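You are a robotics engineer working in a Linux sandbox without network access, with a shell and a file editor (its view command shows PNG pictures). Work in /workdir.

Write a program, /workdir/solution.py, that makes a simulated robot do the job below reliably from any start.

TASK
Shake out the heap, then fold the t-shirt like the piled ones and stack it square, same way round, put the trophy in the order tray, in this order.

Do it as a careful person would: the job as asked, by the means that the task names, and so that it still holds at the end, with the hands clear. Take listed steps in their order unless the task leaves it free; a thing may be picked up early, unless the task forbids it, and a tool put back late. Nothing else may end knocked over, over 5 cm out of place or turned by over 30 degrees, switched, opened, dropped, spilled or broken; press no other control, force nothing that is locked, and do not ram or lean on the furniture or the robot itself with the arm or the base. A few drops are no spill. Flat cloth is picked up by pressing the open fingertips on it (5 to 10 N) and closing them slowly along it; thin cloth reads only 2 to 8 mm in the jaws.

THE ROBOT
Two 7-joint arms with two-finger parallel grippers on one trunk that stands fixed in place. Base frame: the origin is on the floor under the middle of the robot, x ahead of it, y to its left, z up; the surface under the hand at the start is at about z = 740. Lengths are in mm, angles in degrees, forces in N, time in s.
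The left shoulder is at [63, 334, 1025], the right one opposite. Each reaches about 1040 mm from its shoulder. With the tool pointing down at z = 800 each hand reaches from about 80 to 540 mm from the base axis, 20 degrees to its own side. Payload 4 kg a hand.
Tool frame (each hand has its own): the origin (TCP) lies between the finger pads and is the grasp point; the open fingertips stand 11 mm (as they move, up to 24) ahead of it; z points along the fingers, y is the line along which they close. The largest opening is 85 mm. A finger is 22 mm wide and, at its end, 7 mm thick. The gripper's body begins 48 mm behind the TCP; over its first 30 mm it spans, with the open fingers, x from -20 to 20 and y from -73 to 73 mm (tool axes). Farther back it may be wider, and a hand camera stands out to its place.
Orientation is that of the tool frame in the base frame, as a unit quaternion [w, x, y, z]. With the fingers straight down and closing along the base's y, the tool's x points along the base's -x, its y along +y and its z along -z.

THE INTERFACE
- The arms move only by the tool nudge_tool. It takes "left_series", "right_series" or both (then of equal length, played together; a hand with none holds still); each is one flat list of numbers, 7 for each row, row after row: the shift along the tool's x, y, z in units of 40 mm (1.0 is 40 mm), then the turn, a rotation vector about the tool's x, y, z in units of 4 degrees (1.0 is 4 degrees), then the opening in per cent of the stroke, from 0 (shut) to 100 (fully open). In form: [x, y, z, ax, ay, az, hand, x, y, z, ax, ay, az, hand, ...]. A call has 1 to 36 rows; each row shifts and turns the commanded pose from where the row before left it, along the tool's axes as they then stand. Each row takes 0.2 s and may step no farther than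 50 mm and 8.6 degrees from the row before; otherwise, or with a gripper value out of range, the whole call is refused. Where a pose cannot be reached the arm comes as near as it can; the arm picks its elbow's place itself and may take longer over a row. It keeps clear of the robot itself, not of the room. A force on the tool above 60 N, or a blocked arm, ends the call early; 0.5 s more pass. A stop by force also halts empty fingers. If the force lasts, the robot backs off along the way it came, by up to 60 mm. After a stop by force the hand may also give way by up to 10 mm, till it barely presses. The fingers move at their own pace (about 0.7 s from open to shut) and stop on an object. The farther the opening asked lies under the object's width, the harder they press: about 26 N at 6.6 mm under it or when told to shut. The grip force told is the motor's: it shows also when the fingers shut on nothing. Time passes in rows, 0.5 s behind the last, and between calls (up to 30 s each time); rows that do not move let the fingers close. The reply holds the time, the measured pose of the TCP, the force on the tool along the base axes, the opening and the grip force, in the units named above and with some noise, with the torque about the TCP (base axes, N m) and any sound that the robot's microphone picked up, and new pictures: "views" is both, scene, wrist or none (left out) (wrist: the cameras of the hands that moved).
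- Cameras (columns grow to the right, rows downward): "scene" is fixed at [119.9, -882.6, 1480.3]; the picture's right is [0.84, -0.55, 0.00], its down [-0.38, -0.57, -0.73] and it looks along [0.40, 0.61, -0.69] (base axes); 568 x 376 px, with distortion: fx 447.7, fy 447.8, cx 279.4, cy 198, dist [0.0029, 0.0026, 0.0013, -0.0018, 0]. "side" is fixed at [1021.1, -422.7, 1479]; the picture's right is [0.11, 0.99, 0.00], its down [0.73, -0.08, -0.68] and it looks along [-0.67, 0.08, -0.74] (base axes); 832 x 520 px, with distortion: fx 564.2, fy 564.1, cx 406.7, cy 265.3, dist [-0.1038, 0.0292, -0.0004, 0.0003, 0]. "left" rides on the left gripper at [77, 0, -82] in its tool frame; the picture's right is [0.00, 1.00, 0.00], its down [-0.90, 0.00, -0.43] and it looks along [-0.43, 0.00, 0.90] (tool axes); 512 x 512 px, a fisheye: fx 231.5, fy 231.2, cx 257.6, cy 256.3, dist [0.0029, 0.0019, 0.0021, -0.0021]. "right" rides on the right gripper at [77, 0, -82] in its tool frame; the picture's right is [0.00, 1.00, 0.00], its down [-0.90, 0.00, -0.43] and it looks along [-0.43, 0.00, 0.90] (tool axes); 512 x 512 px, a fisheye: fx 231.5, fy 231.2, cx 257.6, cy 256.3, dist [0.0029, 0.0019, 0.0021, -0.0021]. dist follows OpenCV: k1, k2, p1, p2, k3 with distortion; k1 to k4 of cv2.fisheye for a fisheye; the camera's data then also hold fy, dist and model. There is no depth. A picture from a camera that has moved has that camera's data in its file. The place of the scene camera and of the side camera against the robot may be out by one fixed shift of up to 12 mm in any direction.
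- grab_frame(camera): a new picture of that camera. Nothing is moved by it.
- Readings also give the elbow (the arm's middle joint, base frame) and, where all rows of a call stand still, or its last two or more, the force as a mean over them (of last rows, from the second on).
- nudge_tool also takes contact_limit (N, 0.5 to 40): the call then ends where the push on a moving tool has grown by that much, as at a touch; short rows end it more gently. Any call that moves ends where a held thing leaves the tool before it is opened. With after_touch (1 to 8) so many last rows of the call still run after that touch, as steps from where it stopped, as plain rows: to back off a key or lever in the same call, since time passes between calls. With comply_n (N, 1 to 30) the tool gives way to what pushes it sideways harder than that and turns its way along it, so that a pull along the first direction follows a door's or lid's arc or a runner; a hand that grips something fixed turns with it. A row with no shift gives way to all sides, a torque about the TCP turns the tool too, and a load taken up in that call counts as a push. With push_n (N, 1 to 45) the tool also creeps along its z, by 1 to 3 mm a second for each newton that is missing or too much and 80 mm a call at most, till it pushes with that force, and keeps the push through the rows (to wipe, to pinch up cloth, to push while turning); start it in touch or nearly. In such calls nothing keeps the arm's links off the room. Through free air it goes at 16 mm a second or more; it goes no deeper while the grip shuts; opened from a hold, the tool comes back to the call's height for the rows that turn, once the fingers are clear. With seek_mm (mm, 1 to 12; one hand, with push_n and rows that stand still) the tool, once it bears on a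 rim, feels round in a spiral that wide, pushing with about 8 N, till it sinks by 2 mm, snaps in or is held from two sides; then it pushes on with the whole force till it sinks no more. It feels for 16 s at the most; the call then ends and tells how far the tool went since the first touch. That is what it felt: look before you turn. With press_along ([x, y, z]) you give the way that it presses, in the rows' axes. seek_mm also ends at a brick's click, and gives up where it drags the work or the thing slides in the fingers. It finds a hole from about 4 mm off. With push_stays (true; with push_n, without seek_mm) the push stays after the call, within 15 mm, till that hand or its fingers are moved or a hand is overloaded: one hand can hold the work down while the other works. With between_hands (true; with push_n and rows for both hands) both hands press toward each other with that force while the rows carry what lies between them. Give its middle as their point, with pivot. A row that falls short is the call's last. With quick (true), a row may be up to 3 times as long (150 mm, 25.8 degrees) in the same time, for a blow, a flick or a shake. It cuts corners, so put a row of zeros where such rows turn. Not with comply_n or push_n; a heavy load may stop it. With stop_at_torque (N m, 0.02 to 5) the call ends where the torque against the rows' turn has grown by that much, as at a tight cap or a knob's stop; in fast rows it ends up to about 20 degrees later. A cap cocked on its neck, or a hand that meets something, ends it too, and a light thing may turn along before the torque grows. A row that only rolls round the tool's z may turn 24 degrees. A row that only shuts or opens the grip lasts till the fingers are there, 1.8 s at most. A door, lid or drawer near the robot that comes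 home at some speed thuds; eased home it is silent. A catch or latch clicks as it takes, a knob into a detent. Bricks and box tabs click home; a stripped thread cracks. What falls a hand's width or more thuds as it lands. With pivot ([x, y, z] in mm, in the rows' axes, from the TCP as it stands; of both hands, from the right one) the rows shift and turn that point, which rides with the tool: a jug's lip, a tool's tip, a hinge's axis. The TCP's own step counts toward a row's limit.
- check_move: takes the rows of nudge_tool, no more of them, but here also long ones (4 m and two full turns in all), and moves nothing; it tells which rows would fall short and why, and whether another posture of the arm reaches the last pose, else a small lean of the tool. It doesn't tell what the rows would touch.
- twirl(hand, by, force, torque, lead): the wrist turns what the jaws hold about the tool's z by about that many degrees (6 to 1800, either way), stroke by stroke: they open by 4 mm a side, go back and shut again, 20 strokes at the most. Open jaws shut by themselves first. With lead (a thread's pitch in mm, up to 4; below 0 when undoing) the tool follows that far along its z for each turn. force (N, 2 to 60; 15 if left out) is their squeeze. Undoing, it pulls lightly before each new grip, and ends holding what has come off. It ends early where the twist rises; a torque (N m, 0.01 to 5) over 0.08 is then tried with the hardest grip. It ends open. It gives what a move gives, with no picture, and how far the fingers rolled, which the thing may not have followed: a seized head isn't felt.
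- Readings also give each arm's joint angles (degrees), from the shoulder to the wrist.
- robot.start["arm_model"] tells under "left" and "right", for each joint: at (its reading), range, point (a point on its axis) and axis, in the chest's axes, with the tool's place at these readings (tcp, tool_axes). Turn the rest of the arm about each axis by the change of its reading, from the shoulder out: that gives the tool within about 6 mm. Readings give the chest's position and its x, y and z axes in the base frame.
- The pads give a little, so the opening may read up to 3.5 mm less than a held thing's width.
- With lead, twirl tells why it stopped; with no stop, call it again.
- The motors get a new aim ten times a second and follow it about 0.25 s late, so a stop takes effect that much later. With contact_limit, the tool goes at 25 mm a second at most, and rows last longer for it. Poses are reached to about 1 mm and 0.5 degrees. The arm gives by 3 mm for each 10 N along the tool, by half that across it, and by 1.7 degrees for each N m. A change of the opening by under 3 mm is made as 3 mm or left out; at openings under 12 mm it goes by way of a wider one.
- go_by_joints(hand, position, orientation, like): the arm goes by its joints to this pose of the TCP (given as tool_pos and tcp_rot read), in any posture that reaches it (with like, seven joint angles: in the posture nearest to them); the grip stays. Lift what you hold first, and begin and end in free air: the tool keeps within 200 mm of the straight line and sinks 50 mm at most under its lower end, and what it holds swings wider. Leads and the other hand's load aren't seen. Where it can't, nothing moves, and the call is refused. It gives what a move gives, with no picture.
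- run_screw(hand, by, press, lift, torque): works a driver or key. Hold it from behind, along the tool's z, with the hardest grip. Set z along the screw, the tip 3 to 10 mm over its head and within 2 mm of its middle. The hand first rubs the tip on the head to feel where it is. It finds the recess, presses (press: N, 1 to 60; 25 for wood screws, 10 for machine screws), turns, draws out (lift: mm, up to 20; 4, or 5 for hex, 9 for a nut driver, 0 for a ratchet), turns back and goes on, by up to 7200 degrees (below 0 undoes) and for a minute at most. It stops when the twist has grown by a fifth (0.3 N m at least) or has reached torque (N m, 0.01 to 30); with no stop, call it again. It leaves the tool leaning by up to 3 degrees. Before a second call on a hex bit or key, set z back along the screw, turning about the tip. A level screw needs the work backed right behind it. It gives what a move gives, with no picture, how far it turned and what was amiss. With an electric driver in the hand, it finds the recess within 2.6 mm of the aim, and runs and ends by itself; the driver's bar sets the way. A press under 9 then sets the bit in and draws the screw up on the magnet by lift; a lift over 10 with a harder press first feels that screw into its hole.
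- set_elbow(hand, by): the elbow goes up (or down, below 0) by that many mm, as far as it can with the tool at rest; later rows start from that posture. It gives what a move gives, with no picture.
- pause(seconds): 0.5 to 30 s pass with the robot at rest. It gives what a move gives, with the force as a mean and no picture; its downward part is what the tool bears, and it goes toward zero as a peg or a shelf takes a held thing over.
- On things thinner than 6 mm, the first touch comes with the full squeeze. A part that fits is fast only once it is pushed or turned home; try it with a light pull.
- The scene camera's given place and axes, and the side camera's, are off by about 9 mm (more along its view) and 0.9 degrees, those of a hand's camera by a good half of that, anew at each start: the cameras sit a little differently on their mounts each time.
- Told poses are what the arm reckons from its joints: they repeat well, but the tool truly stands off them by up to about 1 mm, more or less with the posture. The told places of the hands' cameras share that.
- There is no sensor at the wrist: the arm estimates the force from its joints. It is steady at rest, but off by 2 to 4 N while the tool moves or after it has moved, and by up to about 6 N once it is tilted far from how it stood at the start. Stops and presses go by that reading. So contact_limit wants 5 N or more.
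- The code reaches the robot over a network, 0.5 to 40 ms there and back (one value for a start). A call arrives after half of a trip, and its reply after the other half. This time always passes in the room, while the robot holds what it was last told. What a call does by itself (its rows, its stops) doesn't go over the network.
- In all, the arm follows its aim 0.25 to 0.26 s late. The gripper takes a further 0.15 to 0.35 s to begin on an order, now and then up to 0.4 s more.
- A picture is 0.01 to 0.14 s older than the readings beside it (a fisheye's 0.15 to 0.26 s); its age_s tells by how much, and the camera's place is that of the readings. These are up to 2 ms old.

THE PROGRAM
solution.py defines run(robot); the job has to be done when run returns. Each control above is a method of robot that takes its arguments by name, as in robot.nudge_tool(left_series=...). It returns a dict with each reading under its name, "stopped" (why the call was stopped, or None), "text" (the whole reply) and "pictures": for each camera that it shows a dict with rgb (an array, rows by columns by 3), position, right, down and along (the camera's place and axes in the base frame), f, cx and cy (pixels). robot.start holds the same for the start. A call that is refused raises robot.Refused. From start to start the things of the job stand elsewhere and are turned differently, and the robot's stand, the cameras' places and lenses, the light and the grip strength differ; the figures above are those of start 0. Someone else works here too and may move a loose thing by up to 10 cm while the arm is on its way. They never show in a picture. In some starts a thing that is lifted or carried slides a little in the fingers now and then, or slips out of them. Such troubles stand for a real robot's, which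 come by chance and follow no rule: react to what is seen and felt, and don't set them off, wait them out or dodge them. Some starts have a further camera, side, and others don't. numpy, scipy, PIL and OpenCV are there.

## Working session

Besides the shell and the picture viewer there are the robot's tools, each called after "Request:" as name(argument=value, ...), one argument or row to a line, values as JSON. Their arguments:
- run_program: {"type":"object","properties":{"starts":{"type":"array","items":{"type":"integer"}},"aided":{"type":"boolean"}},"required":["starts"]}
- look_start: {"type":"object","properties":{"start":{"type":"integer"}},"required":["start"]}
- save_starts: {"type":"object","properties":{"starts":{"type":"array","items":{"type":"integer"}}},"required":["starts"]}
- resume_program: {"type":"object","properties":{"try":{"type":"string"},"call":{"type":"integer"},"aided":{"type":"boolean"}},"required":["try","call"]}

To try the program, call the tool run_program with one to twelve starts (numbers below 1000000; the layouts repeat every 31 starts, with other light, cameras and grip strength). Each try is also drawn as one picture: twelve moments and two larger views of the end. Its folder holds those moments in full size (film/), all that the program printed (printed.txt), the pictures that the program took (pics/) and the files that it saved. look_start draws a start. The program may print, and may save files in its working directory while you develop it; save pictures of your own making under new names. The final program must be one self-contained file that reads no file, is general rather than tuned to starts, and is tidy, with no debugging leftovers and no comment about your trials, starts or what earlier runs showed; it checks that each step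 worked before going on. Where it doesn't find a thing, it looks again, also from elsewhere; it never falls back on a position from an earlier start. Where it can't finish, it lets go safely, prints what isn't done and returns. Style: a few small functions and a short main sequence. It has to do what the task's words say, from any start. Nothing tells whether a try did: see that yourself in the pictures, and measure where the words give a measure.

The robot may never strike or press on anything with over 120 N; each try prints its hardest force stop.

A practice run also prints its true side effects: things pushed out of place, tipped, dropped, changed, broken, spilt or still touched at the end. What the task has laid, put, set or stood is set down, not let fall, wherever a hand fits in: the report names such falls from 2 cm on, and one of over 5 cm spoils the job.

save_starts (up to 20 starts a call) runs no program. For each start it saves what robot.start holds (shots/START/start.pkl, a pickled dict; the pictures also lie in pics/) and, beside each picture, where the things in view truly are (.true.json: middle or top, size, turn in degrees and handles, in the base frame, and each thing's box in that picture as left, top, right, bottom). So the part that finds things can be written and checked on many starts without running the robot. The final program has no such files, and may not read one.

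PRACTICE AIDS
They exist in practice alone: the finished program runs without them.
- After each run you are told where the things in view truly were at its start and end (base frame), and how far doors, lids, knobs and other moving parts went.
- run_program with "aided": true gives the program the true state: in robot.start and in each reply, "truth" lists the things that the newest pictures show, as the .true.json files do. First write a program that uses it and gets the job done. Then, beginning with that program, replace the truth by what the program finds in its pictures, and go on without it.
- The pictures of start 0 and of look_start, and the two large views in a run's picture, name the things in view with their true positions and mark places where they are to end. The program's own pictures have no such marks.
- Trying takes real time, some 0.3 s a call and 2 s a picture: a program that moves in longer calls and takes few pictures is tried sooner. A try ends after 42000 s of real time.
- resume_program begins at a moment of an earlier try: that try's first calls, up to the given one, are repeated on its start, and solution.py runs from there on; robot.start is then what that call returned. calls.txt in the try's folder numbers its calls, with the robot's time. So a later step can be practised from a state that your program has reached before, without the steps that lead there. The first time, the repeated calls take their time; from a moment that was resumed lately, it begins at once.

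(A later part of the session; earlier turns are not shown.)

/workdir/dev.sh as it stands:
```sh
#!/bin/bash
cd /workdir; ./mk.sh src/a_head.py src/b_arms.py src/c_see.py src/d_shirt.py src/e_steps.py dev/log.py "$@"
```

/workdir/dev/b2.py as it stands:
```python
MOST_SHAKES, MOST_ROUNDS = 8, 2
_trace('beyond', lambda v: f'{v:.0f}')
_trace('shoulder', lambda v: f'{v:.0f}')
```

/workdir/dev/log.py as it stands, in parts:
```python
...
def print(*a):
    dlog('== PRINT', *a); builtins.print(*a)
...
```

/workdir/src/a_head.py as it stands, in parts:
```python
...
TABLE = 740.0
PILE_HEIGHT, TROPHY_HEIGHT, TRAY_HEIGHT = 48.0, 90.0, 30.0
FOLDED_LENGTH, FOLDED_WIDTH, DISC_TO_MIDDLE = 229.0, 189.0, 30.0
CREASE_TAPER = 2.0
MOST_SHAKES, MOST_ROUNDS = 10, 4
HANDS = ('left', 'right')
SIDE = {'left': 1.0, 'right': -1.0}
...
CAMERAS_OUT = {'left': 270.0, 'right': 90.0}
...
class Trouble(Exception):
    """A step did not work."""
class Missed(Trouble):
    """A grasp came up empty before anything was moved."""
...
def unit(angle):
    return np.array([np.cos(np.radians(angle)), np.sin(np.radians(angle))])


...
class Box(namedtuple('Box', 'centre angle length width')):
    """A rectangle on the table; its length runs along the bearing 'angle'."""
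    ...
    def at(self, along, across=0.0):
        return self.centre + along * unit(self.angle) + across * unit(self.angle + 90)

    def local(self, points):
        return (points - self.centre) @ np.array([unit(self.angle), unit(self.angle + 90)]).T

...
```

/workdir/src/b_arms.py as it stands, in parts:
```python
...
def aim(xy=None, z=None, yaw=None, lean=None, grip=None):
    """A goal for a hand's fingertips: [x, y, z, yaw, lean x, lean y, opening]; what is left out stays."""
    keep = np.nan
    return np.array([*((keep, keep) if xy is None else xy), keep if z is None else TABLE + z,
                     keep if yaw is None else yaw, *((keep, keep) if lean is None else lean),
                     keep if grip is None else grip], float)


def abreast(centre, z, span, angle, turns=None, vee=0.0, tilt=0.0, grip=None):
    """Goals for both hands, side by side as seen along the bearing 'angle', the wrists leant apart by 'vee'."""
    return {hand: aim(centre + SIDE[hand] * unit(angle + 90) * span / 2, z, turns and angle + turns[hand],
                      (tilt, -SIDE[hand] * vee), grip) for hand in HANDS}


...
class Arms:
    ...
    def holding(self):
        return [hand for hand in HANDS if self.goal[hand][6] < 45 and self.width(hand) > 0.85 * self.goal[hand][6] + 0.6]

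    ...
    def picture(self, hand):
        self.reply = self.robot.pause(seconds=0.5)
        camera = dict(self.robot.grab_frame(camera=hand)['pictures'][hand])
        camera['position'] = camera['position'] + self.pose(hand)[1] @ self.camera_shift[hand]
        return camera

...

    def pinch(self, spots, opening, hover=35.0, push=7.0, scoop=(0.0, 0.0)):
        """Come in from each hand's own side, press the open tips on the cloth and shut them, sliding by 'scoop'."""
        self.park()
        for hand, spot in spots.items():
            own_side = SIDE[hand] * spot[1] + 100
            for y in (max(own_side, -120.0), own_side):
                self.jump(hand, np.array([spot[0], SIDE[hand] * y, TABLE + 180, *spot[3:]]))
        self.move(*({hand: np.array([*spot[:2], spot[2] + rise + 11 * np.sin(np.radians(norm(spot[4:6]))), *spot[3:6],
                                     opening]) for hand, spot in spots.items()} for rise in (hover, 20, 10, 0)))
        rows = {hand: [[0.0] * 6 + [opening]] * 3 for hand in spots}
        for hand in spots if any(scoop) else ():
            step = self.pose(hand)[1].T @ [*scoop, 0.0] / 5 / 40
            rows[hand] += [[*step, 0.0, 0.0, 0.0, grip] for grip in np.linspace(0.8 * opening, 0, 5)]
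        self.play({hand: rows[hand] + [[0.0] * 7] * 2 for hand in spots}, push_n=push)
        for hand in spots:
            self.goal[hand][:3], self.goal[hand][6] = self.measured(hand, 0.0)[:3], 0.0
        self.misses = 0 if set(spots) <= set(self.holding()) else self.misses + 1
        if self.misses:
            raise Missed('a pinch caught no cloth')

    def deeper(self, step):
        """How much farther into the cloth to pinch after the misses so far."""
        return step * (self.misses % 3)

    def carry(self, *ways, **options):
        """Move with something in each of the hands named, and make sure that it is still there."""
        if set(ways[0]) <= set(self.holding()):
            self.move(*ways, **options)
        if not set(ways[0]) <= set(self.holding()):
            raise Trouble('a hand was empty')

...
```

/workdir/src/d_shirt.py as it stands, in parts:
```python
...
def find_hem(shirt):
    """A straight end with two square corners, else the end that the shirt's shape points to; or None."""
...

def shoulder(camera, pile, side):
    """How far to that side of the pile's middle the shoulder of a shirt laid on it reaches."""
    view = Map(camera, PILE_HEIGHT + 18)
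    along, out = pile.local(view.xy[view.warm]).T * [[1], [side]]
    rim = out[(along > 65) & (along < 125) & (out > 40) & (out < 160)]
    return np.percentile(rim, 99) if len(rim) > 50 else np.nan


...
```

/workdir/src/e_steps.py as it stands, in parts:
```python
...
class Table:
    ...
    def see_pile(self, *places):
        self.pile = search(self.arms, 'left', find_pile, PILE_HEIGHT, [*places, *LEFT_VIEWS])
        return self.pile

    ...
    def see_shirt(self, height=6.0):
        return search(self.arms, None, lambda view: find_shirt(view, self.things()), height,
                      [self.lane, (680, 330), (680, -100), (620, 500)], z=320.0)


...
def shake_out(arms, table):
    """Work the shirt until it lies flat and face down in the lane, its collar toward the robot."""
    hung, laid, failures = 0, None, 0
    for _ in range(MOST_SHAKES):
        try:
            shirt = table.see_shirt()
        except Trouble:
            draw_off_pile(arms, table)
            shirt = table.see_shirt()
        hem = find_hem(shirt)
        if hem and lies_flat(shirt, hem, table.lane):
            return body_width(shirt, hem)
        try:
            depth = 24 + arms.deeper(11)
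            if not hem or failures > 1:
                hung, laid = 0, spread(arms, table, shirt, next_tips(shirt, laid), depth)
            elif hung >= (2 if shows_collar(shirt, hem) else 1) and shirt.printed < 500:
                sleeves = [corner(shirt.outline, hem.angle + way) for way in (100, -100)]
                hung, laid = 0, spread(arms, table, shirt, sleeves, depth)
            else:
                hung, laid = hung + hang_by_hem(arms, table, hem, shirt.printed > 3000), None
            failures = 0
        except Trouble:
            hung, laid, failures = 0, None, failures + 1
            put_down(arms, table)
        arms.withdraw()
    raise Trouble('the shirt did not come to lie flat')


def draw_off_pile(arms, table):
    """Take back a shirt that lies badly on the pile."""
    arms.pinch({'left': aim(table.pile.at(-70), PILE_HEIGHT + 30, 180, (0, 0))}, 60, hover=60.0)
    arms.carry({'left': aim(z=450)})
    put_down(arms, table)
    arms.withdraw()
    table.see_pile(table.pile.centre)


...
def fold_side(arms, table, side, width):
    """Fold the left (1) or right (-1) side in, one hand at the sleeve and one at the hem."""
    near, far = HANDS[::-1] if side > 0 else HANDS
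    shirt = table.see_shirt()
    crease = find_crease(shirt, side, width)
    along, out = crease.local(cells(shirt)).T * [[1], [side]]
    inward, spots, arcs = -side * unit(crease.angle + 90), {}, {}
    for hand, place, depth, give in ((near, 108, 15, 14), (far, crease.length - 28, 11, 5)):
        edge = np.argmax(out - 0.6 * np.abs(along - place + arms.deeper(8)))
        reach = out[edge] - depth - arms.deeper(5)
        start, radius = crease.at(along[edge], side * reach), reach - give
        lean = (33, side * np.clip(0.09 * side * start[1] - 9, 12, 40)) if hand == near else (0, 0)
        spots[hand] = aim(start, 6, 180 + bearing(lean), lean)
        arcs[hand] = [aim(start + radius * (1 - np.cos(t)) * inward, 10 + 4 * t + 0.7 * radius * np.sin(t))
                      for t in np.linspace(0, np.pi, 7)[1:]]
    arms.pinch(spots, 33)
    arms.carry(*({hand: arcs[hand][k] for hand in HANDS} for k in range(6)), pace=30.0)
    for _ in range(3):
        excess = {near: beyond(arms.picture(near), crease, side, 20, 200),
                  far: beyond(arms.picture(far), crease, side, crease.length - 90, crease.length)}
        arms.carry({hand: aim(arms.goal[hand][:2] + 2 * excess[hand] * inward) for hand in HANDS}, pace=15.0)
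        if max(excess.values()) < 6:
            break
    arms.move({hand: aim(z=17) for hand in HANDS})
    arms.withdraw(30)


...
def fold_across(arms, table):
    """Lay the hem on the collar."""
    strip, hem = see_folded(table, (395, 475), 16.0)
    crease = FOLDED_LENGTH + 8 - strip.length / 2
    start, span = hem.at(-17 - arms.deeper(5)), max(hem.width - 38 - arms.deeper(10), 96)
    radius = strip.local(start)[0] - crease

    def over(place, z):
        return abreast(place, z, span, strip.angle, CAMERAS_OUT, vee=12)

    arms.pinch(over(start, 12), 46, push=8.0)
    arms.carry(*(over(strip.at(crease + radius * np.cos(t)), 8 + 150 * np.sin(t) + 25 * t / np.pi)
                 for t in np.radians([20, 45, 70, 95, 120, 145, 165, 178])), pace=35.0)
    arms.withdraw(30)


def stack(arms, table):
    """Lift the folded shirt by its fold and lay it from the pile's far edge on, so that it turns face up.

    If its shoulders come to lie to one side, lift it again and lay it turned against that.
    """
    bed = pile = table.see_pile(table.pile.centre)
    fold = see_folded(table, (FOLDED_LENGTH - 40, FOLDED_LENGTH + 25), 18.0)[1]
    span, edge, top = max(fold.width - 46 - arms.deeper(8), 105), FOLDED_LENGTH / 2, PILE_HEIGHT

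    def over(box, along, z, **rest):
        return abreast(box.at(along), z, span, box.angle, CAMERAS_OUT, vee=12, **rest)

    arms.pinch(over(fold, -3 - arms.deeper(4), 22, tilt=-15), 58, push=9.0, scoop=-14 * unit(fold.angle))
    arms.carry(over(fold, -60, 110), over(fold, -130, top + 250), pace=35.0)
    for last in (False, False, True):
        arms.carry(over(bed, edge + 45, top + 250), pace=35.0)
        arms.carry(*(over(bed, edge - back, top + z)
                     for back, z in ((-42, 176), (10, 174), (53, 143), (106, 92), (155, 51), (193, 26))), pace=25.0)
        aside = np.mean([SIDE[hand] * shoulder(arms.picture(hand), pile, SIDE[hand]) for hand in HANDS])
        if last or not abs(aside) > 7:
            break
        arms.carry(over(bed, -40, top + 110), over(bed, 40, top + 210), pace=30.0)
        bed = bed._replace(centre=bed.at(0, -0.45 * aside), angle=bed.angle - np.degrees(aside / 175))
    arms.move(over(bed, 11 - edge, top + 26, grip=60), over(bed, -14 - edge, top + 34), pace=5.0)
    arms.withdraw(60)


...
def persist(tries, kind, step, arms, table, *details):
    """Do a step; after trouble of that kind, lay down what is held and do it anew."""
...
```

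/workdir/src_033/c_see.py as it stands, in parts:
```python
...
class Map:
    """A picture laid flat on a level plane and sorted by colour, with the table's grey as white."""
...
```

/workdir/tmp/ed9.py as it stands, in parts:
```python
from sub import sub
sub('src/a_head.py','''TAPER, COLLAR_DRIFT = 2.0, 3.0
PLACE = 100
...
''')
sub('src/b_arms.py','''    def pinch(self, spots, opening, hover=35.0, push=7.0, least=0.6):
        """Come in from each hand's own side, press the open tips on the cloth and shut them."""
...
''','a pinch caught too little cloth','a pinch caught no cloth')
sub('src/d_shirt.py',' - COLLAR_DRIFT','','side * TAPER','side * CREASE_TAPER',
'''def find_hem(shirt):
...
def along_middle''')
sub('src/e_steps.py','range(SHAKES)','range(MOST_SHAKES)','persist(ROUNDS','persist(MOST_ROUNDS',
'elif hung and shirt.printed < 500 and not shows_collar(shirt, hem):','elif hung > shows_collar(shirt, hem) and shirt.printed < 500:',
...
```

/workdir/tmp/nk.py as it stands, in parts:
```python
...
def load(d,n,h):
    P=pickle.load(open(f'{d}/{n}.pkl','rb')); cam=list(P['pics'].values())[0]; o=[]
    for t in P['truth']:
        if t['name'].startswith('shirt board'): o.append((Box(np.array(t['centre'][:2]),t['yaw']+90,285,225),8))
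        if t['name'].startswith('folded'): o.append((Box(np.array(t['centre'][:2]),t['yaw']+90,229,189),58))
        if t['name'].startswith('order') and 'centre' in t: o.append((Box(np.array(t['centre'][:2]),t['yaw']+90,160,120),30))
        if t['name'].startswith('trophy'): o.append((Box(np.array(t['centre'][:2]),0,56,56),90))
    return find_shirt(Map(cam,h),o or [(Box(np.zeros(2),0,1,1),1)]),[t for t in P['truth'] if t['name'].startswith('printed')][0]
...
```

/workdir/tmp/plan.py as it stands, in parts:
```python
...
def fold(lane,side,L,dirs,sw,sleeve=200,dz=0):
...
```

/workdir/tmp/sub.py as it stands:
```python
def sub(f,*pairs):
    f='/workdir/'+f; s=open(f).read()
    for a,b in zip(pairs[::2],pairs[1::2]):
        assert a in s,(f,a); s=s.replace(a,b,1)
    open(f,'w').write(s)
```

```bash
cd /workdir && cp -r src src_037 && cat > tmp/ed10.py <<'E'
from sub import sub
sub('src/a_head.py', "CREASE_TAPER = 2.0", "CREASE_TAPER = 1.6")
sub('src/b_arms.py', '''    def pinch(self, spots, opening, hover=35.0, push=7.0, scoop=(0.0, 0.0)):
        """Come in from each hand's own side, press the open tips on the cloth and shut them, sliding by 'scoop'."""
''', '''    def pinch(self, spots, opening, hover=35.0, push=7.0, scoop=(0.0, 0.0), thick=0.0):
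        """Come in from each hand's own side, press the open tips on the cloth and shut them, sliding by 'scoop'.

        A catch that is not that thick lacks layers, and counts as a miss in the first two tries.
        """
''', '''        self.misses = 0 if set(spots) <= set(self.holding()) else self.misses + 1
        if self.misses:
            raise Missed('a pinch caught no cloth')
''', '''        thin = self.misses < 2 and min(map(self.width, spots)) < thick
        self.misses = 0 if set(spots) <= set(self.holding()) and not thin else self.misses + 1
        if self.misses:
            raise Missed('a pinch caught too little cloth')
''')
sub('src/d_shirt.py', '''def shoulder(camera, pile, side):
    """How far to that side of the pile's middle the shoulder of a shirt laid on it reaches."""
    view = Map(camera, PILE_HEIGHT + 18)
    along, out = pile.local(view.xy[view.warm]).T * [[1], [side]]
    rim = out[(along > 65) & (along < 125) & (out > 40) & (out < 160)]
''', '''def shoulder(camera, pile, side):
    """How far to that side of the pile's middle the shoulder of a shirt laid on it reaches, seen past the board."""
    view, eye = Map(camera, PILE_HEIGHT + 18), camera['position']
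    past_board = np.interp(view.height, (0, eye[2] - TABLE), (pile.length / 2 + 44, pile.local(eye[:2])[0]))
    along, out = pile.local(view.xy[view.warm]).T * [[1], [side]]
    rim = out[(along > past_board) & (along < 130) & (out > 40) & (out < 160)]
''')
sub('src/e_steps.py', "((near, 108, 15, 14), (far", "((near, 108, 15, 24), (far",
"arms.pinch(over(start, 12), 46, push=8.0)", "arms.pinch(over(start, 12), 46, push=8.0, thick=1.8)",
"scoop=-14 * unit(fold.angle))", "scoop=-14 * unit(fold.angle), thick=3.8)",
'''    for last in (False, False, True):
        arms.carry(over(bed, edge + 45, top + 250), pace=35.0)
        arms.carry(*(over(bed, edge - back, top + z)
                     for back, z in ((-42, 176), (10, 174), (53, 143), (106, 92), (155, 51), (193, 26))), pace=25.0)
        aside = np.mean([SIDE[hand] * shoulder(arms.picture(hand), pile, SIDE[hand]) for hand in HANDS])
        if last or not abs(aside) > 7:
            break
        arms.carry(over(bed, -40, top + 110), over(bed, 40, top + 210), pace=30.0)
        bed = bed._replace(centre=bed.at(0, -0.45 * aside), angle=bed.angle - np.degrees(aside / 175))
''', '''    lay_on(bed)
    aside = np.mean([SIDE[hand] * shoulder(arms.picture(hand), bed, SIDE[hand]) for hand in HANDS])
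    if abs(aside) > 10:
        arms.carry(over(bed, -40, top + 110), over(bed, 40, top + 210), pace=30.0)
        bed = bed._replace(centre=bed.at(0, -0.45 * aside), angle=bed.angle - np.degrees(aside / 220))
        lay_on(bed)
''', '''        return abreast(box.at(along), z, span, box.angle, CAMERAS_OUT, vee=12, **rest)

''', '''        return abreast(box.at(along), z, span, box.angle, CAMERAS_OUT, vee=12, **rest)

    def lay_on(box):
        arms.carry(over(box, edge + 45, top + 250), pace=35.0)
        arms.carry(*(over(box, edge - back, top + z)
                     for back, z in ((-42, 176), (10, 174), (53, 143), (106, 92), (155, 51), (193, 26))), pace=25.0)

''', "bed = pile = table.see_pile", "bed = table.see_pile",
'''    arms.pinch({'left': aim(table.pile.at(-70), PILE_HEIGHT + 30, 180, (0, 0))}, 60, hover=60.0)
''', '''    spot = table.see_pile(table.pile.centre).at(-70 + arms.deeper(60))
    arms.pinch({'left': aim(spot, PILE_HEIGHT + 24, 180, (0, 0))}, 70, hover=60.0, push=8.0)
''', '''            draw_off_pile(arms, table)
''', '''            persist(5, Missed, draw_off_pile, arms, table)
''')
E
cd tmp && cat sub.py
```

```text
def sub(f,*pairs):
    f='/workdir/'+f; s=open(f).read()
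    for a,b in zip(pairs[::2],pairs[1::2]):
        assert a in s,(f,a); s=s.replace(a,b,1)
    open(f,'w').write(s)
```

```bash
cd /workdir/tmp && python3 - <<'E'
s=open('ed10.py').read()
s=s.replace("""    spot = table.see_pile(table.pile.centre).at(-70 + arms.deeper(60))
""","""    if not table.stacked:
        raise Trouble('the shirt was not found')
    spot = table.pile.at(-70 + arms.deeper(60))
""")
s+='''
sub('src/e_steps.py', "        self.arms = arms\\n", "        self.arms, self.stacked = arms, False\\n",
"    lay_on(bed)\\n    aside", "    table.stacked = True\\n    lay_on(bed)\\n    aside",
"""            shirt = table.see_shirt()
        hem = find_hem(shirt)
""", """            shirt = table.see_shirt()
        hem, table.stacked = find_hem(shirt), False
""")
'''
open('ed10.py','w').write(s)
E
python3 ed10.py && cd .. && cat > tmp/sh3.py <<'E'
import sys,pickle,re,glob,cv2,numpy as np
exec(''.join(open(f'/workdir/src/{f}.py').read() for f in ('a_head','b_arms','c_see','d_shirt','e_steps')))
num=lambda s:[float(x) for x in re.findall(r'-?\d+\.?\d*',s)]
for d in sorted(glob.glob(f'/workdir/runs/{sys.argv[1]}_start*')):
    stage=''
    for l in open(d+'/log.txt'):
        if l.startswith('<p'): pic=l[1:].split()[0]
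        if l.startswith('    find_pile') and stage=='stack': pile=num(l.split('{')[0]); n=0
        if l.startswith('== '): stage=l.split()[1]
        if l.startswith('    shoulder') and n<2:
            n+=1
            P=pickle.load(open(f'{d}/{pic}.pkl','rb')); h=list(P['pics'])[0]
            B=Box(np.array(pile[:2]),pile[2],229,189); eye=P['pics'][h]['position']
            print(d[-3:],h,round(np.interp(66, (0, eye[2] - TABLE), (B.length / 2 + 44, B.local(eye[:2])[0]))),np.round(shoulder(P['pics'][h],B,SIDE[h])),end='\n' if h=='right' else ' | ')
E
python3 tmp/sh3.py 037
```

```text
101 left 69 118.0 | 101 right 68 84.0
102 left 66 116.0 | 102 right 71 91.0
114 left 70 121.0 | 114 right 62 93.0
t87 left 65 117.0 | t87 right 60 83.0
t88 left 64 115.0 | t88 right 63 83.0
t88 left 65 116.0 | t88 right 64 86.0
t89 left 69 114.0 | t89 right 55 82.0
t91 left 67 117.0 | t91 right 56 77.0
t96 left 66 116.0 | t96 right 58 97.0
t97 left 67 115.0 | t97 right 70 80.0
t98 left 69 117.0 | t98 right 61 87.0
t99 left 72 114.0 | t99 right 59 76.0
```

```bash
cd /workdir/tmp && python3 - <<'E'
from sub import sub
sub('src/d_shirt.py', "(0, eye[2] - TABLE), (pile.length / 2 + 44, pile.local(eye[:2])[0]))", "(8, eye[2] - TABLE), (pile.length / 2 + 60, pile.local(eye[:2])[0]))")
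E
cd .. && sed -i 's/(0, eye\[2\] - TABLE), (B.length \/ 2 + 44/(8, eye[2] - TABLE), (B.length \/ 2 + 60/' tmp/sh3.py && python3 tmp/sh3.py 037
```

```text
101 left 87 96.0 | 101 right 86 85.0
102 left 83 90.0 | 102 right 88 84.0
114 left 87 116.0 | 114 right 80 92.0
t87 left 83 94.0 | t87 right 77 83.0
t88 left 81 96.0 | t88 right 81 73.0
t88 left 82 85.0 | t88 right 81 80.0
t89 left 87 94.0 | t89 right 72 79.0
t91 left 84 85.0 | t91 right 72 71.0
t96 left 83 81.0 | t96 right 76 98.0
t97 left 85 108.0 | t97 right 87 78.0
t98 left 86 95.0 | t98 right 78 81.0
t99 left 89 85.0 | t99 right 77 75.0
```

```bash
cd /workdir && sed -i 's/= 8, 2/= 10, 2/' dev/b2.py && ./dev.sh dev/b2.py
```

```text
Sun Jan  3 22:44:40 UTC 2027
```

Request:
run_program(
  starts=[103,104,106,107,108,109,110,111,112,113,115,116],
  aided=true,
)

```text
start 103: the program ran to its end; ended at 457 s after 203 calls; force stops 0; side effects: none; picture: runs/038_start103/film.png
truly, at the start (base frame, mm): printed yellow t-shirt middle [607.0, -99.0, 772.0], its own corners (two of the hem, then the upper outer ends) [[686.0, -95.0, 741.0], [614.0, -104.0, 741.0], [558.0, -1.0, 741.0], [662.0, -176.0, 741.0]], the middle of its top edge [523.0, -77.0, 745.0], 20% lying open; trophy middle [475.0, -418.0, 785.0], turned 2.0 degrees; order tray top [612.0, -432.0, 744.0], turned 178.0 degrees; order tray middle [612.0, -432.0, 755.0], turned 178.0 degrees
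truly, at the end (base frame, mm): printed yellow t-shirt middle [606.0, 364.0, 804.0], its own corners (two of the hem, then the upper outer ends) [[708.0, 372.0, 796.0], [660.0, 288.0, 800.0], [629.0, 294.0, 805.0], [624.0, 365.0, 807.0]], the middle of its top edge [709.0, 321.0, 783.0], 27% lying open; trophy middle [613.0, -432.0, 789.0], turned 2.0 degrees; order tray top [612.0, -432.0, 744.0], turned 178.0 degrees; folded yellow t-shirt middle [601.0, 364.0, 777.0], turned -111.0 degrees; folded yellow t-shirt middle [606.0, 356.0, 756.0], turned -114.0 degrees; shirt board middle [606.0, 358.0, 743.0], turned -112.0 degrees; order tray middle [612.0, -432.0, 755.0], turned 178.0 degrees

start 104: the program ran to its end; ended at 465 s after 197 calls; force stops 0; side effects: none; picture: runs/038_start104/film.png
truly, at the start (base frame, mm): printed yellow t-shirt middle [513.0, -131.0, 772.0], its own corners (two of the hem, then the upper outer ends) [[434.0, -135.0, 741.0], [506.0, -126.0, 741.0], [562.0, -229.0, 741.0], [458.0, -54.0, 741.0]], the middle of its top edge [597.0, -153.0, 745.0], 21% lying open; trophy middle [346.0, -474.0, 785.0], turned -96.0 degrees; order tray top [492.0, -503.0, 744.0], turned -22.0 degrees; folded yellow t-shirt middle [462.0, 208.0, 777.0], turned -95.0 degrees; order tray middle [492.0, -503.0, 755.0], turned -22.0 degrees; folded yellow t-shirt middle [471.0, 195.0, 756.0], turned -97.0 degrees; shirt board middle [468.0, 204.0, 743.0], turned -96.0 degrees
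truly, at the end (base frame, mm): printed yellow t-shirt middle [447.0, 208.0, 802.0], its own corners (two of the hem, then the upper outer ends) [[555.0, 229.0, 794.0], [543.0, 169.0, 792.0], [451.0, 135.0, 805.0], [474.0, 199.0, 801.0]], the middle of its top edge [564.0, 203.0, 791.0], 27% lying open; trophy middle [485.0, -504.0, 789.0], turned -96.0 degrees; order tray top [492.0, -503.0, 744.0], turned -22.0 degrees; folded yellow t-shirt middle [462.0, 208.0, 777.0], turned -95.0 degrees; folded yellow t-shirt middle [471.0, 195.0, 756.0], turned -97.0 degrees; order tray middle [492.0, -503.0, 755.0], turned -22.0 degrees; shirt board middle [468.0, 204.0, 743.0], turned -96.0 degrees

start 106: the program ran to its end; ended at 454 s after 200 calls; force stops 0; side effects: none; picture: runs/038_start106/film.png
truly, at the start (base frame, mm): printed yellow t-shirt middle [507.0, -149.0, 772.0], its own corners (two of the hem, then the upper outer ends) [[586.0, -145.0, 741.0], [514.0, -154.0, 741.0], [458.0, -51.0, 741.0], [562.0, -226.0, 741.0]], the middle of its top edge [423.0, -127.0, 745.0], 20% lying open; trophy middle [416.0, -472.0, 785.0], turned -49.0 degrees; order tray top [557.0, -493.0, 744.0], turned -109.0 degrees; order tray middle [557.0, -493.0, 755.0], turned -109.0 degrees; folded yellow t-shirt middle [448.0, 181.0, 777.0], turned -103.0 degrees; folded yellow t-shirt middle [456.0, 168.0, 756.0], turned -105.0 degrees; shirt board middle [454.0, 176.0, 743.0], turned -104.0 degrees
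truly, at the end (base frame, mm): printed yellow t-shirt middle [442.0, 185.0, 803.0], its own corners (two of the hem, then the upper outer ends) [[547.0, 209.0, 795.0], [522.0, 133.0, 795.0], [427.0, 136.0, 804.0], [466.0, 208.0, 797.0]], the middle of its top edge [551.0, 145.0, 789.0], 26% lying open; trophy middle [553.0, -491.0, 789.0], turned -49.0 degrees; order tray top [557.0, -493.0, 744.0], turned -109.0 degrees; folded yellow t-shirt middle [448.0, 181.0, 777.0], turned -103.0 degrees; folded yellow t-shirt middle [456.0, 168.0, 756.0], turned -105.0 degrees; shirt board middle [454.0, 176.0, 743.0], turned -104.0 degrees; order tray middle [557.0, -493.0, 755.0], turned -109.0 degrees

start 107: the program ran to its end; ended at 454 s after 203 calls; force stops 0; side effects: none; picture: runs/038_start107/film.png
truly, at the start (base frame, mm): printed yellow t-shirt middle [557.0, -49.0, 772.0], its own corners (two of the hem, then the upper outer ends) [[636.0, -45.0, 741.0], [564.0, -54.0, 741.0], [508.0, 49.0, 741.0], [612.0, -126.0, 741.0]], the middle of its top edge [473.0, -27.0, 745.0], 20% lying open; trophy middle [418.0, -440.0, 785.0], turned 142.0 degrees; order tray top [679.0, -368.0, 744.0], turned -118.0 degrees; order tray middle [679.0, -368.0, 755.0], turned -118.0 degrees; folded yellow t-shirt middle [521.0, 317.0, 777.0], turned -61.0 degrees; folded yellow t-shirt middle [533.0, 311.0, 756.0], turned -63.0 degrees; shirt board middle [529.0, 317.0, 743.0], turned -62.0 degrees
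truly, at the end (base frame, mm): printed yellow t-shirt middle [514.0, 313.0, 801.0], its own corners (two of the hem, then the upper outer ends) [[568.0, 400.0, 793.0], [601.0, 331.0, 797.0], [592.0, 266.0, 804.0], [502.0, 374.0, 807.0]], the middle of its top edge [620.0, 358.0, 789.0], 29% lying open; trophy middle [677.0, -369.0, 789.0], turned 142.0 degrees; order tray top [679.0, -368.0, 744.0], turned -118.0 degrees; folded yellow t-shirt middle [521.0, 317.0, 777.0], turned -61.0 degrees; folded yellow t-shirt middle [533.0, 311.0, 756.0], turned -63.0 degrees; shirt board middle [529.0, 317.0, 743.0], turned -62.0 degrees; order tray middle [679.0, -368.0, 755.0], turned -118.0 degrees

start 108: the program ran to its end; ended at 488 s after 223 calls; force stops 0; side effects: none; picture: runs/038_start108/film.png
truly, at the start (base frame, mm): printed yellow t-shirt middle [738.0, 430.0, 772.0], its own corners (two of the hem, then the upper outer ends) [[734.0, 351.0, 741.0], [734.0, 424.0, 741.0], [841.0, 469.0, 741.0], [656.0, 383.0, 741.0]], the middle of its top edge [769.0, 511.0, 745.0], 21% lying open; trophy middle [427.0, -486.0, 785.0], turned -155.0 degrees; order tray top [605.0, -408.0, 744.0], turned -79.0 degrees; folded yellow t-shirt middle [519.0, 175.0, 777.0], turned -91.0 degrees; folded yellow t-shirt middle [530.0, 165.0, 756.0], turned -93.0 degrees; shirt board middle [526.0, 172.0, 743.0], turned -92.0 degrees
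truly, at the end (base frame, mm): printed yellow t-shirt middle [509.0, 177.0, 802.0], its own corners (two of the hem, then the upper outer ends) [[613.0, 211.0, 792.0], [584.0, 166.0, 798.0], [533.0, 136.0, 813.0], [542.0, 232.0, 800.0]], the middle of its top edge [625.0, 176.0, 789.0], 26% lying open; trophy middle [606.0, -408.0, 789.0], turned -156.0 degrees; order tray top [605.0, -408.0, 744.0], turned -79.0 degrees; folded yellow t-shirt middle [519.0, 175.0, 777.0], turned -91.0 degrees; folded yellow t-shirt middle [530.0, 165.0, 756.0], turned -93.0 degrees; shirt board middle [526.0, 172.0, 743.0], turned -92.0 degrees; order tray middle [605.0, -408.0, 755.0], turned -79.0 degrees

start 109: the program ran to its end; ended at 1214 s after 480 calls; force stops 0; side effects: none; picture: runs/038_start109/film.png
truly, at the start (base frame, mm): printed yellow t-shirt middle [557.0, -149.0, 772.0], its own corners (two of the hem, then the upper outer ends) [[636.0, -145.0, 741.0], [564.0, -154.0, 741.0], [508.0, -51.0, 741.0], [612.0, -226.0, 741.0]], the middle of its top edge [473.0, -127.0, 745.0], 20% lying open; trophy middle [444.0, -519.0, 785.0], turned 162.0 degrees; order tray top [604.0, -468.0, 744.0], turned -66.0 degrees; order tray middle [604.0, -468.0, 755.0], turned -66.0 degrees; folded yellow t-shirt middle [505.0, 162.0, 777.0], turned -95.0 degrees; folded yellow t-shirt middle [514.0, 149.0, 756.0], turned -98.0 degrees; shirt board middle [511.0, 158.0, 743.0], turned -97.0 degrees
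truly, at the end (base frame, mm): printed yellow t-shirt middle [500.0, 161.0, 803.0], its own corners (two of the hem, then the upper outer ends) [[621.0, 222.0, 797.0], [580.0, 77.0, 792.0], [522.0, 79.0, 803.0], [529.0, 158.0, 804.0]], the middle of its top edge [613.0, 168.0, 797.0], 27% lying open; trophy middle [597.0, -473.0, 789.0], turned 162.0 degrees; order tray top [604.0, -468.0, 744.0], turned -66.0 degrees; folded yellow t-shirt middle [504.0, 162.0, 777.0], turned -95.0 degrees; folded yellow t-shirt middle [514.0, 149.0, 756.0], turned -98.0 degrees; shirt board middle [511.0, 158.0, 743.0], turned -97.0 degrees; order tray middle [604.0, -468.0, 755.0], turned -66.0 degrees
Trying again: a pinch caught too little cloth
Trying again: a pinch caught too little cloth
Trying again: a pinch caught too little cloth
Trying again: a pinch caught too little cloth
Trying again: a pinch caught too little cloth
Trying again: a pinch caught too little cloth
Trying again: a pinch caught too little cloth
Trying again: a pinch caught too little cloth

start 110: the program ran to its end; ended at 464 s after 196 calls; force stops 0; side effects: none; picture: runs/038_start110/film.png
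truly, at the start (base frame, mm): printed yellow t-shirt middle [557.0, -149.0, 772.0], its own corners (two of the hem, then the upper outer ends) [[636.0, -145.0, 741.0], [564.0, -154.0, 741.0], [508.0, -51.0, 741.0], [612.0, -226.0, 741.0]], the middle of its top edge [473.0, -127.0, 745.0], 20% lying open; trophy middle [401.0, -468.0, 785.0], turned 12.0 degrees; order tray top [679.0, -524.0, 744.0], turned -80.0 degrees
truly, at the end (base frame, mm): printed yellow t-shirt middle [568.0, 310.0, 803.0], its own corners (two of the hem, then the upper outer ends) [[644.0, 400.0, 797.0], [663.0, 308.0, 793.0], [591.0, 258.0, 812.0], [596.0, 325.0, 798.0]], the middle of its top edge [680.0, 333.0, 789.0], 28% lying open; trophy middle [678.0, -525.0, 789.0], turned 12.0 degrees; order tray top [679.0, -524.0, 744.0], turned -80.0 degrees; folded yellow t-shirt middle [578.0, 311.0, 777.0], turned -76.0 degrees; folded yellow t-shirt middle [592.0, 312.0, 756.0], turned -78.0 degrees; shirt board middle [586.0, 309.0, 743.0], turned -77.0 degrees; order tray middle [679.0, -524.0, 755.0], turned -80.0 degrees

start 111: the program ran to its end; ended at 955 s after 369 calls; force stops 0; side effects: none; picture: runs/038_start111/film.png
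truly, at the start (base frame, mm): printed yellow t-shirt middle [513.0, -31.0, 772.0], its own corners (two of the hem, then the upper outer ends) [[434.0, -35.0, 741.0], [506.0, -26.0, 741.0], [562.0, -129.0, 741.0], [458.0, 46.0, 741.0]], the middle of its top edge [597.0, -53.0, 745.0], 21% lying open; trophy middle [463.0, -437.0, 785.0], turned -3.0 degrees; order tray top [614.0, -374.0, 744.0], turned -89.0 degrees; folded yellow t-shirt middle [475.0, 236.0, 777.0], turned -74.0 degrees; folded yellow t-shirt middle [488.0, 237.0, 756.0], turned -77.0 degrees; shirt board middle [482.0, 235.0, 743.0], turned -75.0 degrees; order tray middle [614.0, -374.0, 755.0], turned -89.0 degrees
truly, at the end (base frame, mm): printed yellow t-shirt middle [528.0, -56.0, 746.0], its own corners (two of the hem, then the upper outer ends) [[344.0, -240.0, 743.0], [333.0, 19.0, 742.0], [536.0, 124.0, 741.0], [679.0, -245.0, 745.0]], the middle of its top edge [710.0, -6.0, 742.0], 85% lying open; trophy middle [463.0, -437.0, 785.0], turned -3.0 degrees; order tray top [614.0, -374.0, 744.0], turned -89.0 degrees; folded yellow t-shirt middle [475.0, 236.0, 777.0], turned -74.0 degrees; folded yellow t-shirt middle [488.0, 237.0, 756.0], turned -77.0 degrees; shirt board middle [482.0, 235.0, 743.0], turned -75.0 degrees; order tray middle [614.0, -374.0, 755.0], turned -89.0 degrees
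Trying again: the shirt does not lie square on the pile
Not done: fold and stack the t-shirt; put the trophy in the order tray (the shirt did not come to lie flat)

start 112: the program ran to its end; ended at 458 s after 195 calls; force stops 0; side effects: none; picture: runs/038_start112/film.png
truly, at the start (base frame, mm): printed yellow t-shirt middle [513.0, -81.0, 772.0], its own corners (two of the hem, then the upper outer ends) [[434.0, -85.0, 741.0], [506.0, -76.0, 741.0], [562.0, -179.0, 741.0], [458.0, -4.0, 741.0]], the middle of its top edge [597.0, -103.0, 745.0], 21% lying open; trophy middle [364.0, -487.0, 785.0], turned -169.0 degrees; order tray top [584.0, -455.0, 744.0], turned -81.0 degrees; order tray middle [584.0, -455.0, 755.0], turned -81.0 degrees
truly, at the end (base frame, mm): printed yellow t-shirt middle [506.0, 314.0, 802.0], its own corners (two of the hem, then the upper outer ends) [[583.0, 378.0, 795.0], [601.0, 335.0, 800.0], [537.0, 264.0, 798.0], [545.0, 347.0, 806.0]], the middle of its top edge [613.0, 352.0, 789.0], 28% lying open; trophy middle [584.0, -456.0, 789.0], turned -169.0 degrees; order tray top [584.0, -455.0, 744.0], turned -81.0 degrees; folded yellow t-shirt middle [516.0, 313.0, 777.0], turned -68.0 degrees; folded yellow t-shirt middle [529.0, 311.0, 756.0], turned -71.0 degrees; shirt board middle [524.0, 313.0, 743.0], turned -69.0 degrees; order tray middle [584.0, -455.0, 755.0], turned -81.0 degrees

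start 113: the program ran to its end; ended at 468 s after 203 calls; force stops 1, the hardest at 60 N; side effects: none; picture: runs/038_start113/film.png
truly, at the start (base frame, mm): printed yellow t-shirt middle [513.0, -131.0, 772.0], its own corners (two of the hem, then the upper outer ends) [[434.0, -135.0, 741.0], [506.0, -126.0, 741.0], [562.0, -229.0, 741.0], [458.0, -54.0, 741.0]], the middle of its top edge [597.0, -153.0, 745.0], 21% lying open; trophy middle [380.0, -567.0, 785.0], turned 168.0 degrees; order tray top [574.0, -487.0, 744.0], turned -119.0 degrees; order tray middle [574.0, -487.0, 755.0], turned -119.0 degrees
truly, at the end (base frame, mm): printed yellow t-shirt middle [490.0, 250.0, 802.0], its own corners (two of the hem, then the upper outer ends) [[613.0, 264.0, 795.0], [574.0, 237.0, 806.0], [490.0, 168.0, 805.0], [519.0, 239.0, 803.0]], the middle of its top edge [601.0, 248.0, 800.0], 27% lying open; trophy middle [572.0, -490.0, 789.0], turned 169.0 degrees; order tray top [574.0, -487.0, 744.0], turned -119.0 degrees; folded yellow t-shirt middle [508.0, 253.0, 777.0], turned -94.0 degrees; folded yellow t-shirt middle [518.0, 240.0, 756.0], turned -97.0 degrees; shirt board middle [515.0, 249.0, 743.0], turned -96.0 degrees; order tray middle [574.0, -487.0, 755.0], turned -119.0 degrees

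start 115: the program ran to its end; ended at 1168 s after 462 calls; force stops 0; side effects: none; picture: runs/038_start115/film.png
truly, at the start (base frame, mm): printed yellow t-shirt middle [557.0, -149.0, 772.0], its own corners (two of the hem, then the upper outer ends) [[636.0, -145.0, 741.0], [564.0, -154.0, 741.0], [508.0, -51.0, 741.0], [612.0, -226.0, 741.0]], the middle of its top edge [473.0, -127.0, 745.0], 20% lying open; trophy middle [391.0, -445.0, 785.0], turned -140.0 degrees; order tray top [566.0, -454.0, 744.0], turned 153.0 degrees; folded yellow t-shirt middle [507.0, 269.0, 777.0], turned -72.0 degrees; folded yellow t-shirt middle [520.0, 269.0, 756.0], turned -75.0 degrees; shirt board middle [515.0, 268.0, 743.0], turned -74.0 degrees; order tray middle [566.0, -454.0, 755.0], turned 153.0 degrees
truly, at the end (base frame, mm): printed yellow t-shirt middle [503.0, 270.0, 802.0], its own corners (two of the hem, then the upper outer ends) [[598.0, 347.0, 794.0], [598.0, 285.0, 805.0], [539.0, 241.0, 798.0], [536.0, 317.0, 802.0]], the middle of its top edge [606.0, 297.0, 798.0], 26% lying open; trophy middle [563.0, -453.0, 789.0], turned -140.0 degrees; order tray top [566.0, -454.0, 744.0], turned 153.0 degrees; folded yellow t-shirt middle [507.0, 269.0, 777.0], turned -72.0 degrees; folded yellow t-shirt middle [520.0, 269.0, 756.0], turned -75.0 degrees; order tray middle [566.0, -454.0, 755.0], turned 153.0 degrees; shirt board middle [514.0, 268.0, 743.0], turned -74.0 degrees
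Trying again: the shirt does not lie square on the pile

start 116: the program ran to its end; ended at 450 s after 203 calls; force stops 0; side effects: none; picture: runs/038_start116/film.png
truly, at the start (base frame, mm): printed yellow t-shirt middle [457.0, -49.0, 772.0], its own corners (two of the hem, then the upper outer ends) [[536.0, -45.0, 741.0], [464.0, -54.0, 741.0], [408.0, 49.0, 741.0], [512.0, -126.0, 741.0]], the middle of its top edge [373.0, -27.0, 745.0], 20% lying open; trophy middle [390.0, -393.0, 785.0], turned -161.0 degrees; order tray top [545.0, -358.0, 744.0], turned -75.0 degrees; order tray middle [545.0, -358.0, 755.0], turned -75.0 degrees; folded yellow t-shirt middle [481.0, 242.0, 777.0], turned -75.0 degrees; folded yellow t-shirt middle [494.0, 243.0, 756.0], turned -77.0 degrees; shirt board middle [488.0, 240.0, 743.0], turned -76.0 degrees
truly, at the end (base frame, mm): printed yellow t-shirt middle [480.0, 243.0, 802.0], its own corners (two of the hem, then the upper outer ends) [[559.0, 321.0, 793.0], [566.0, 247.0, 799.0], [509.0, 192.0, 802.0], [479.0, 290.0, 807.0]], the middle of its top edge [591.0, 264.0, 788.0], 27% lying open; trophy middle [545.0, -358.0, 789.0], turned -161.0 degrees; order tray top [546.0, -359.0, 744.0], turned -74.0 degrees; folded yellow t-shirt middle [481.0, 242.0, 777.0], turned -75.0 degrees; folded yellow t-shirt middle [494.0, 243.0, 756.0], turned -77.0 degrees; order tray middle [546.0, -359.0, 755.0], turned -74.0 degrees; shirt board middle [488.0, 240.0, 743.0], turned -76.0 degrees
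```

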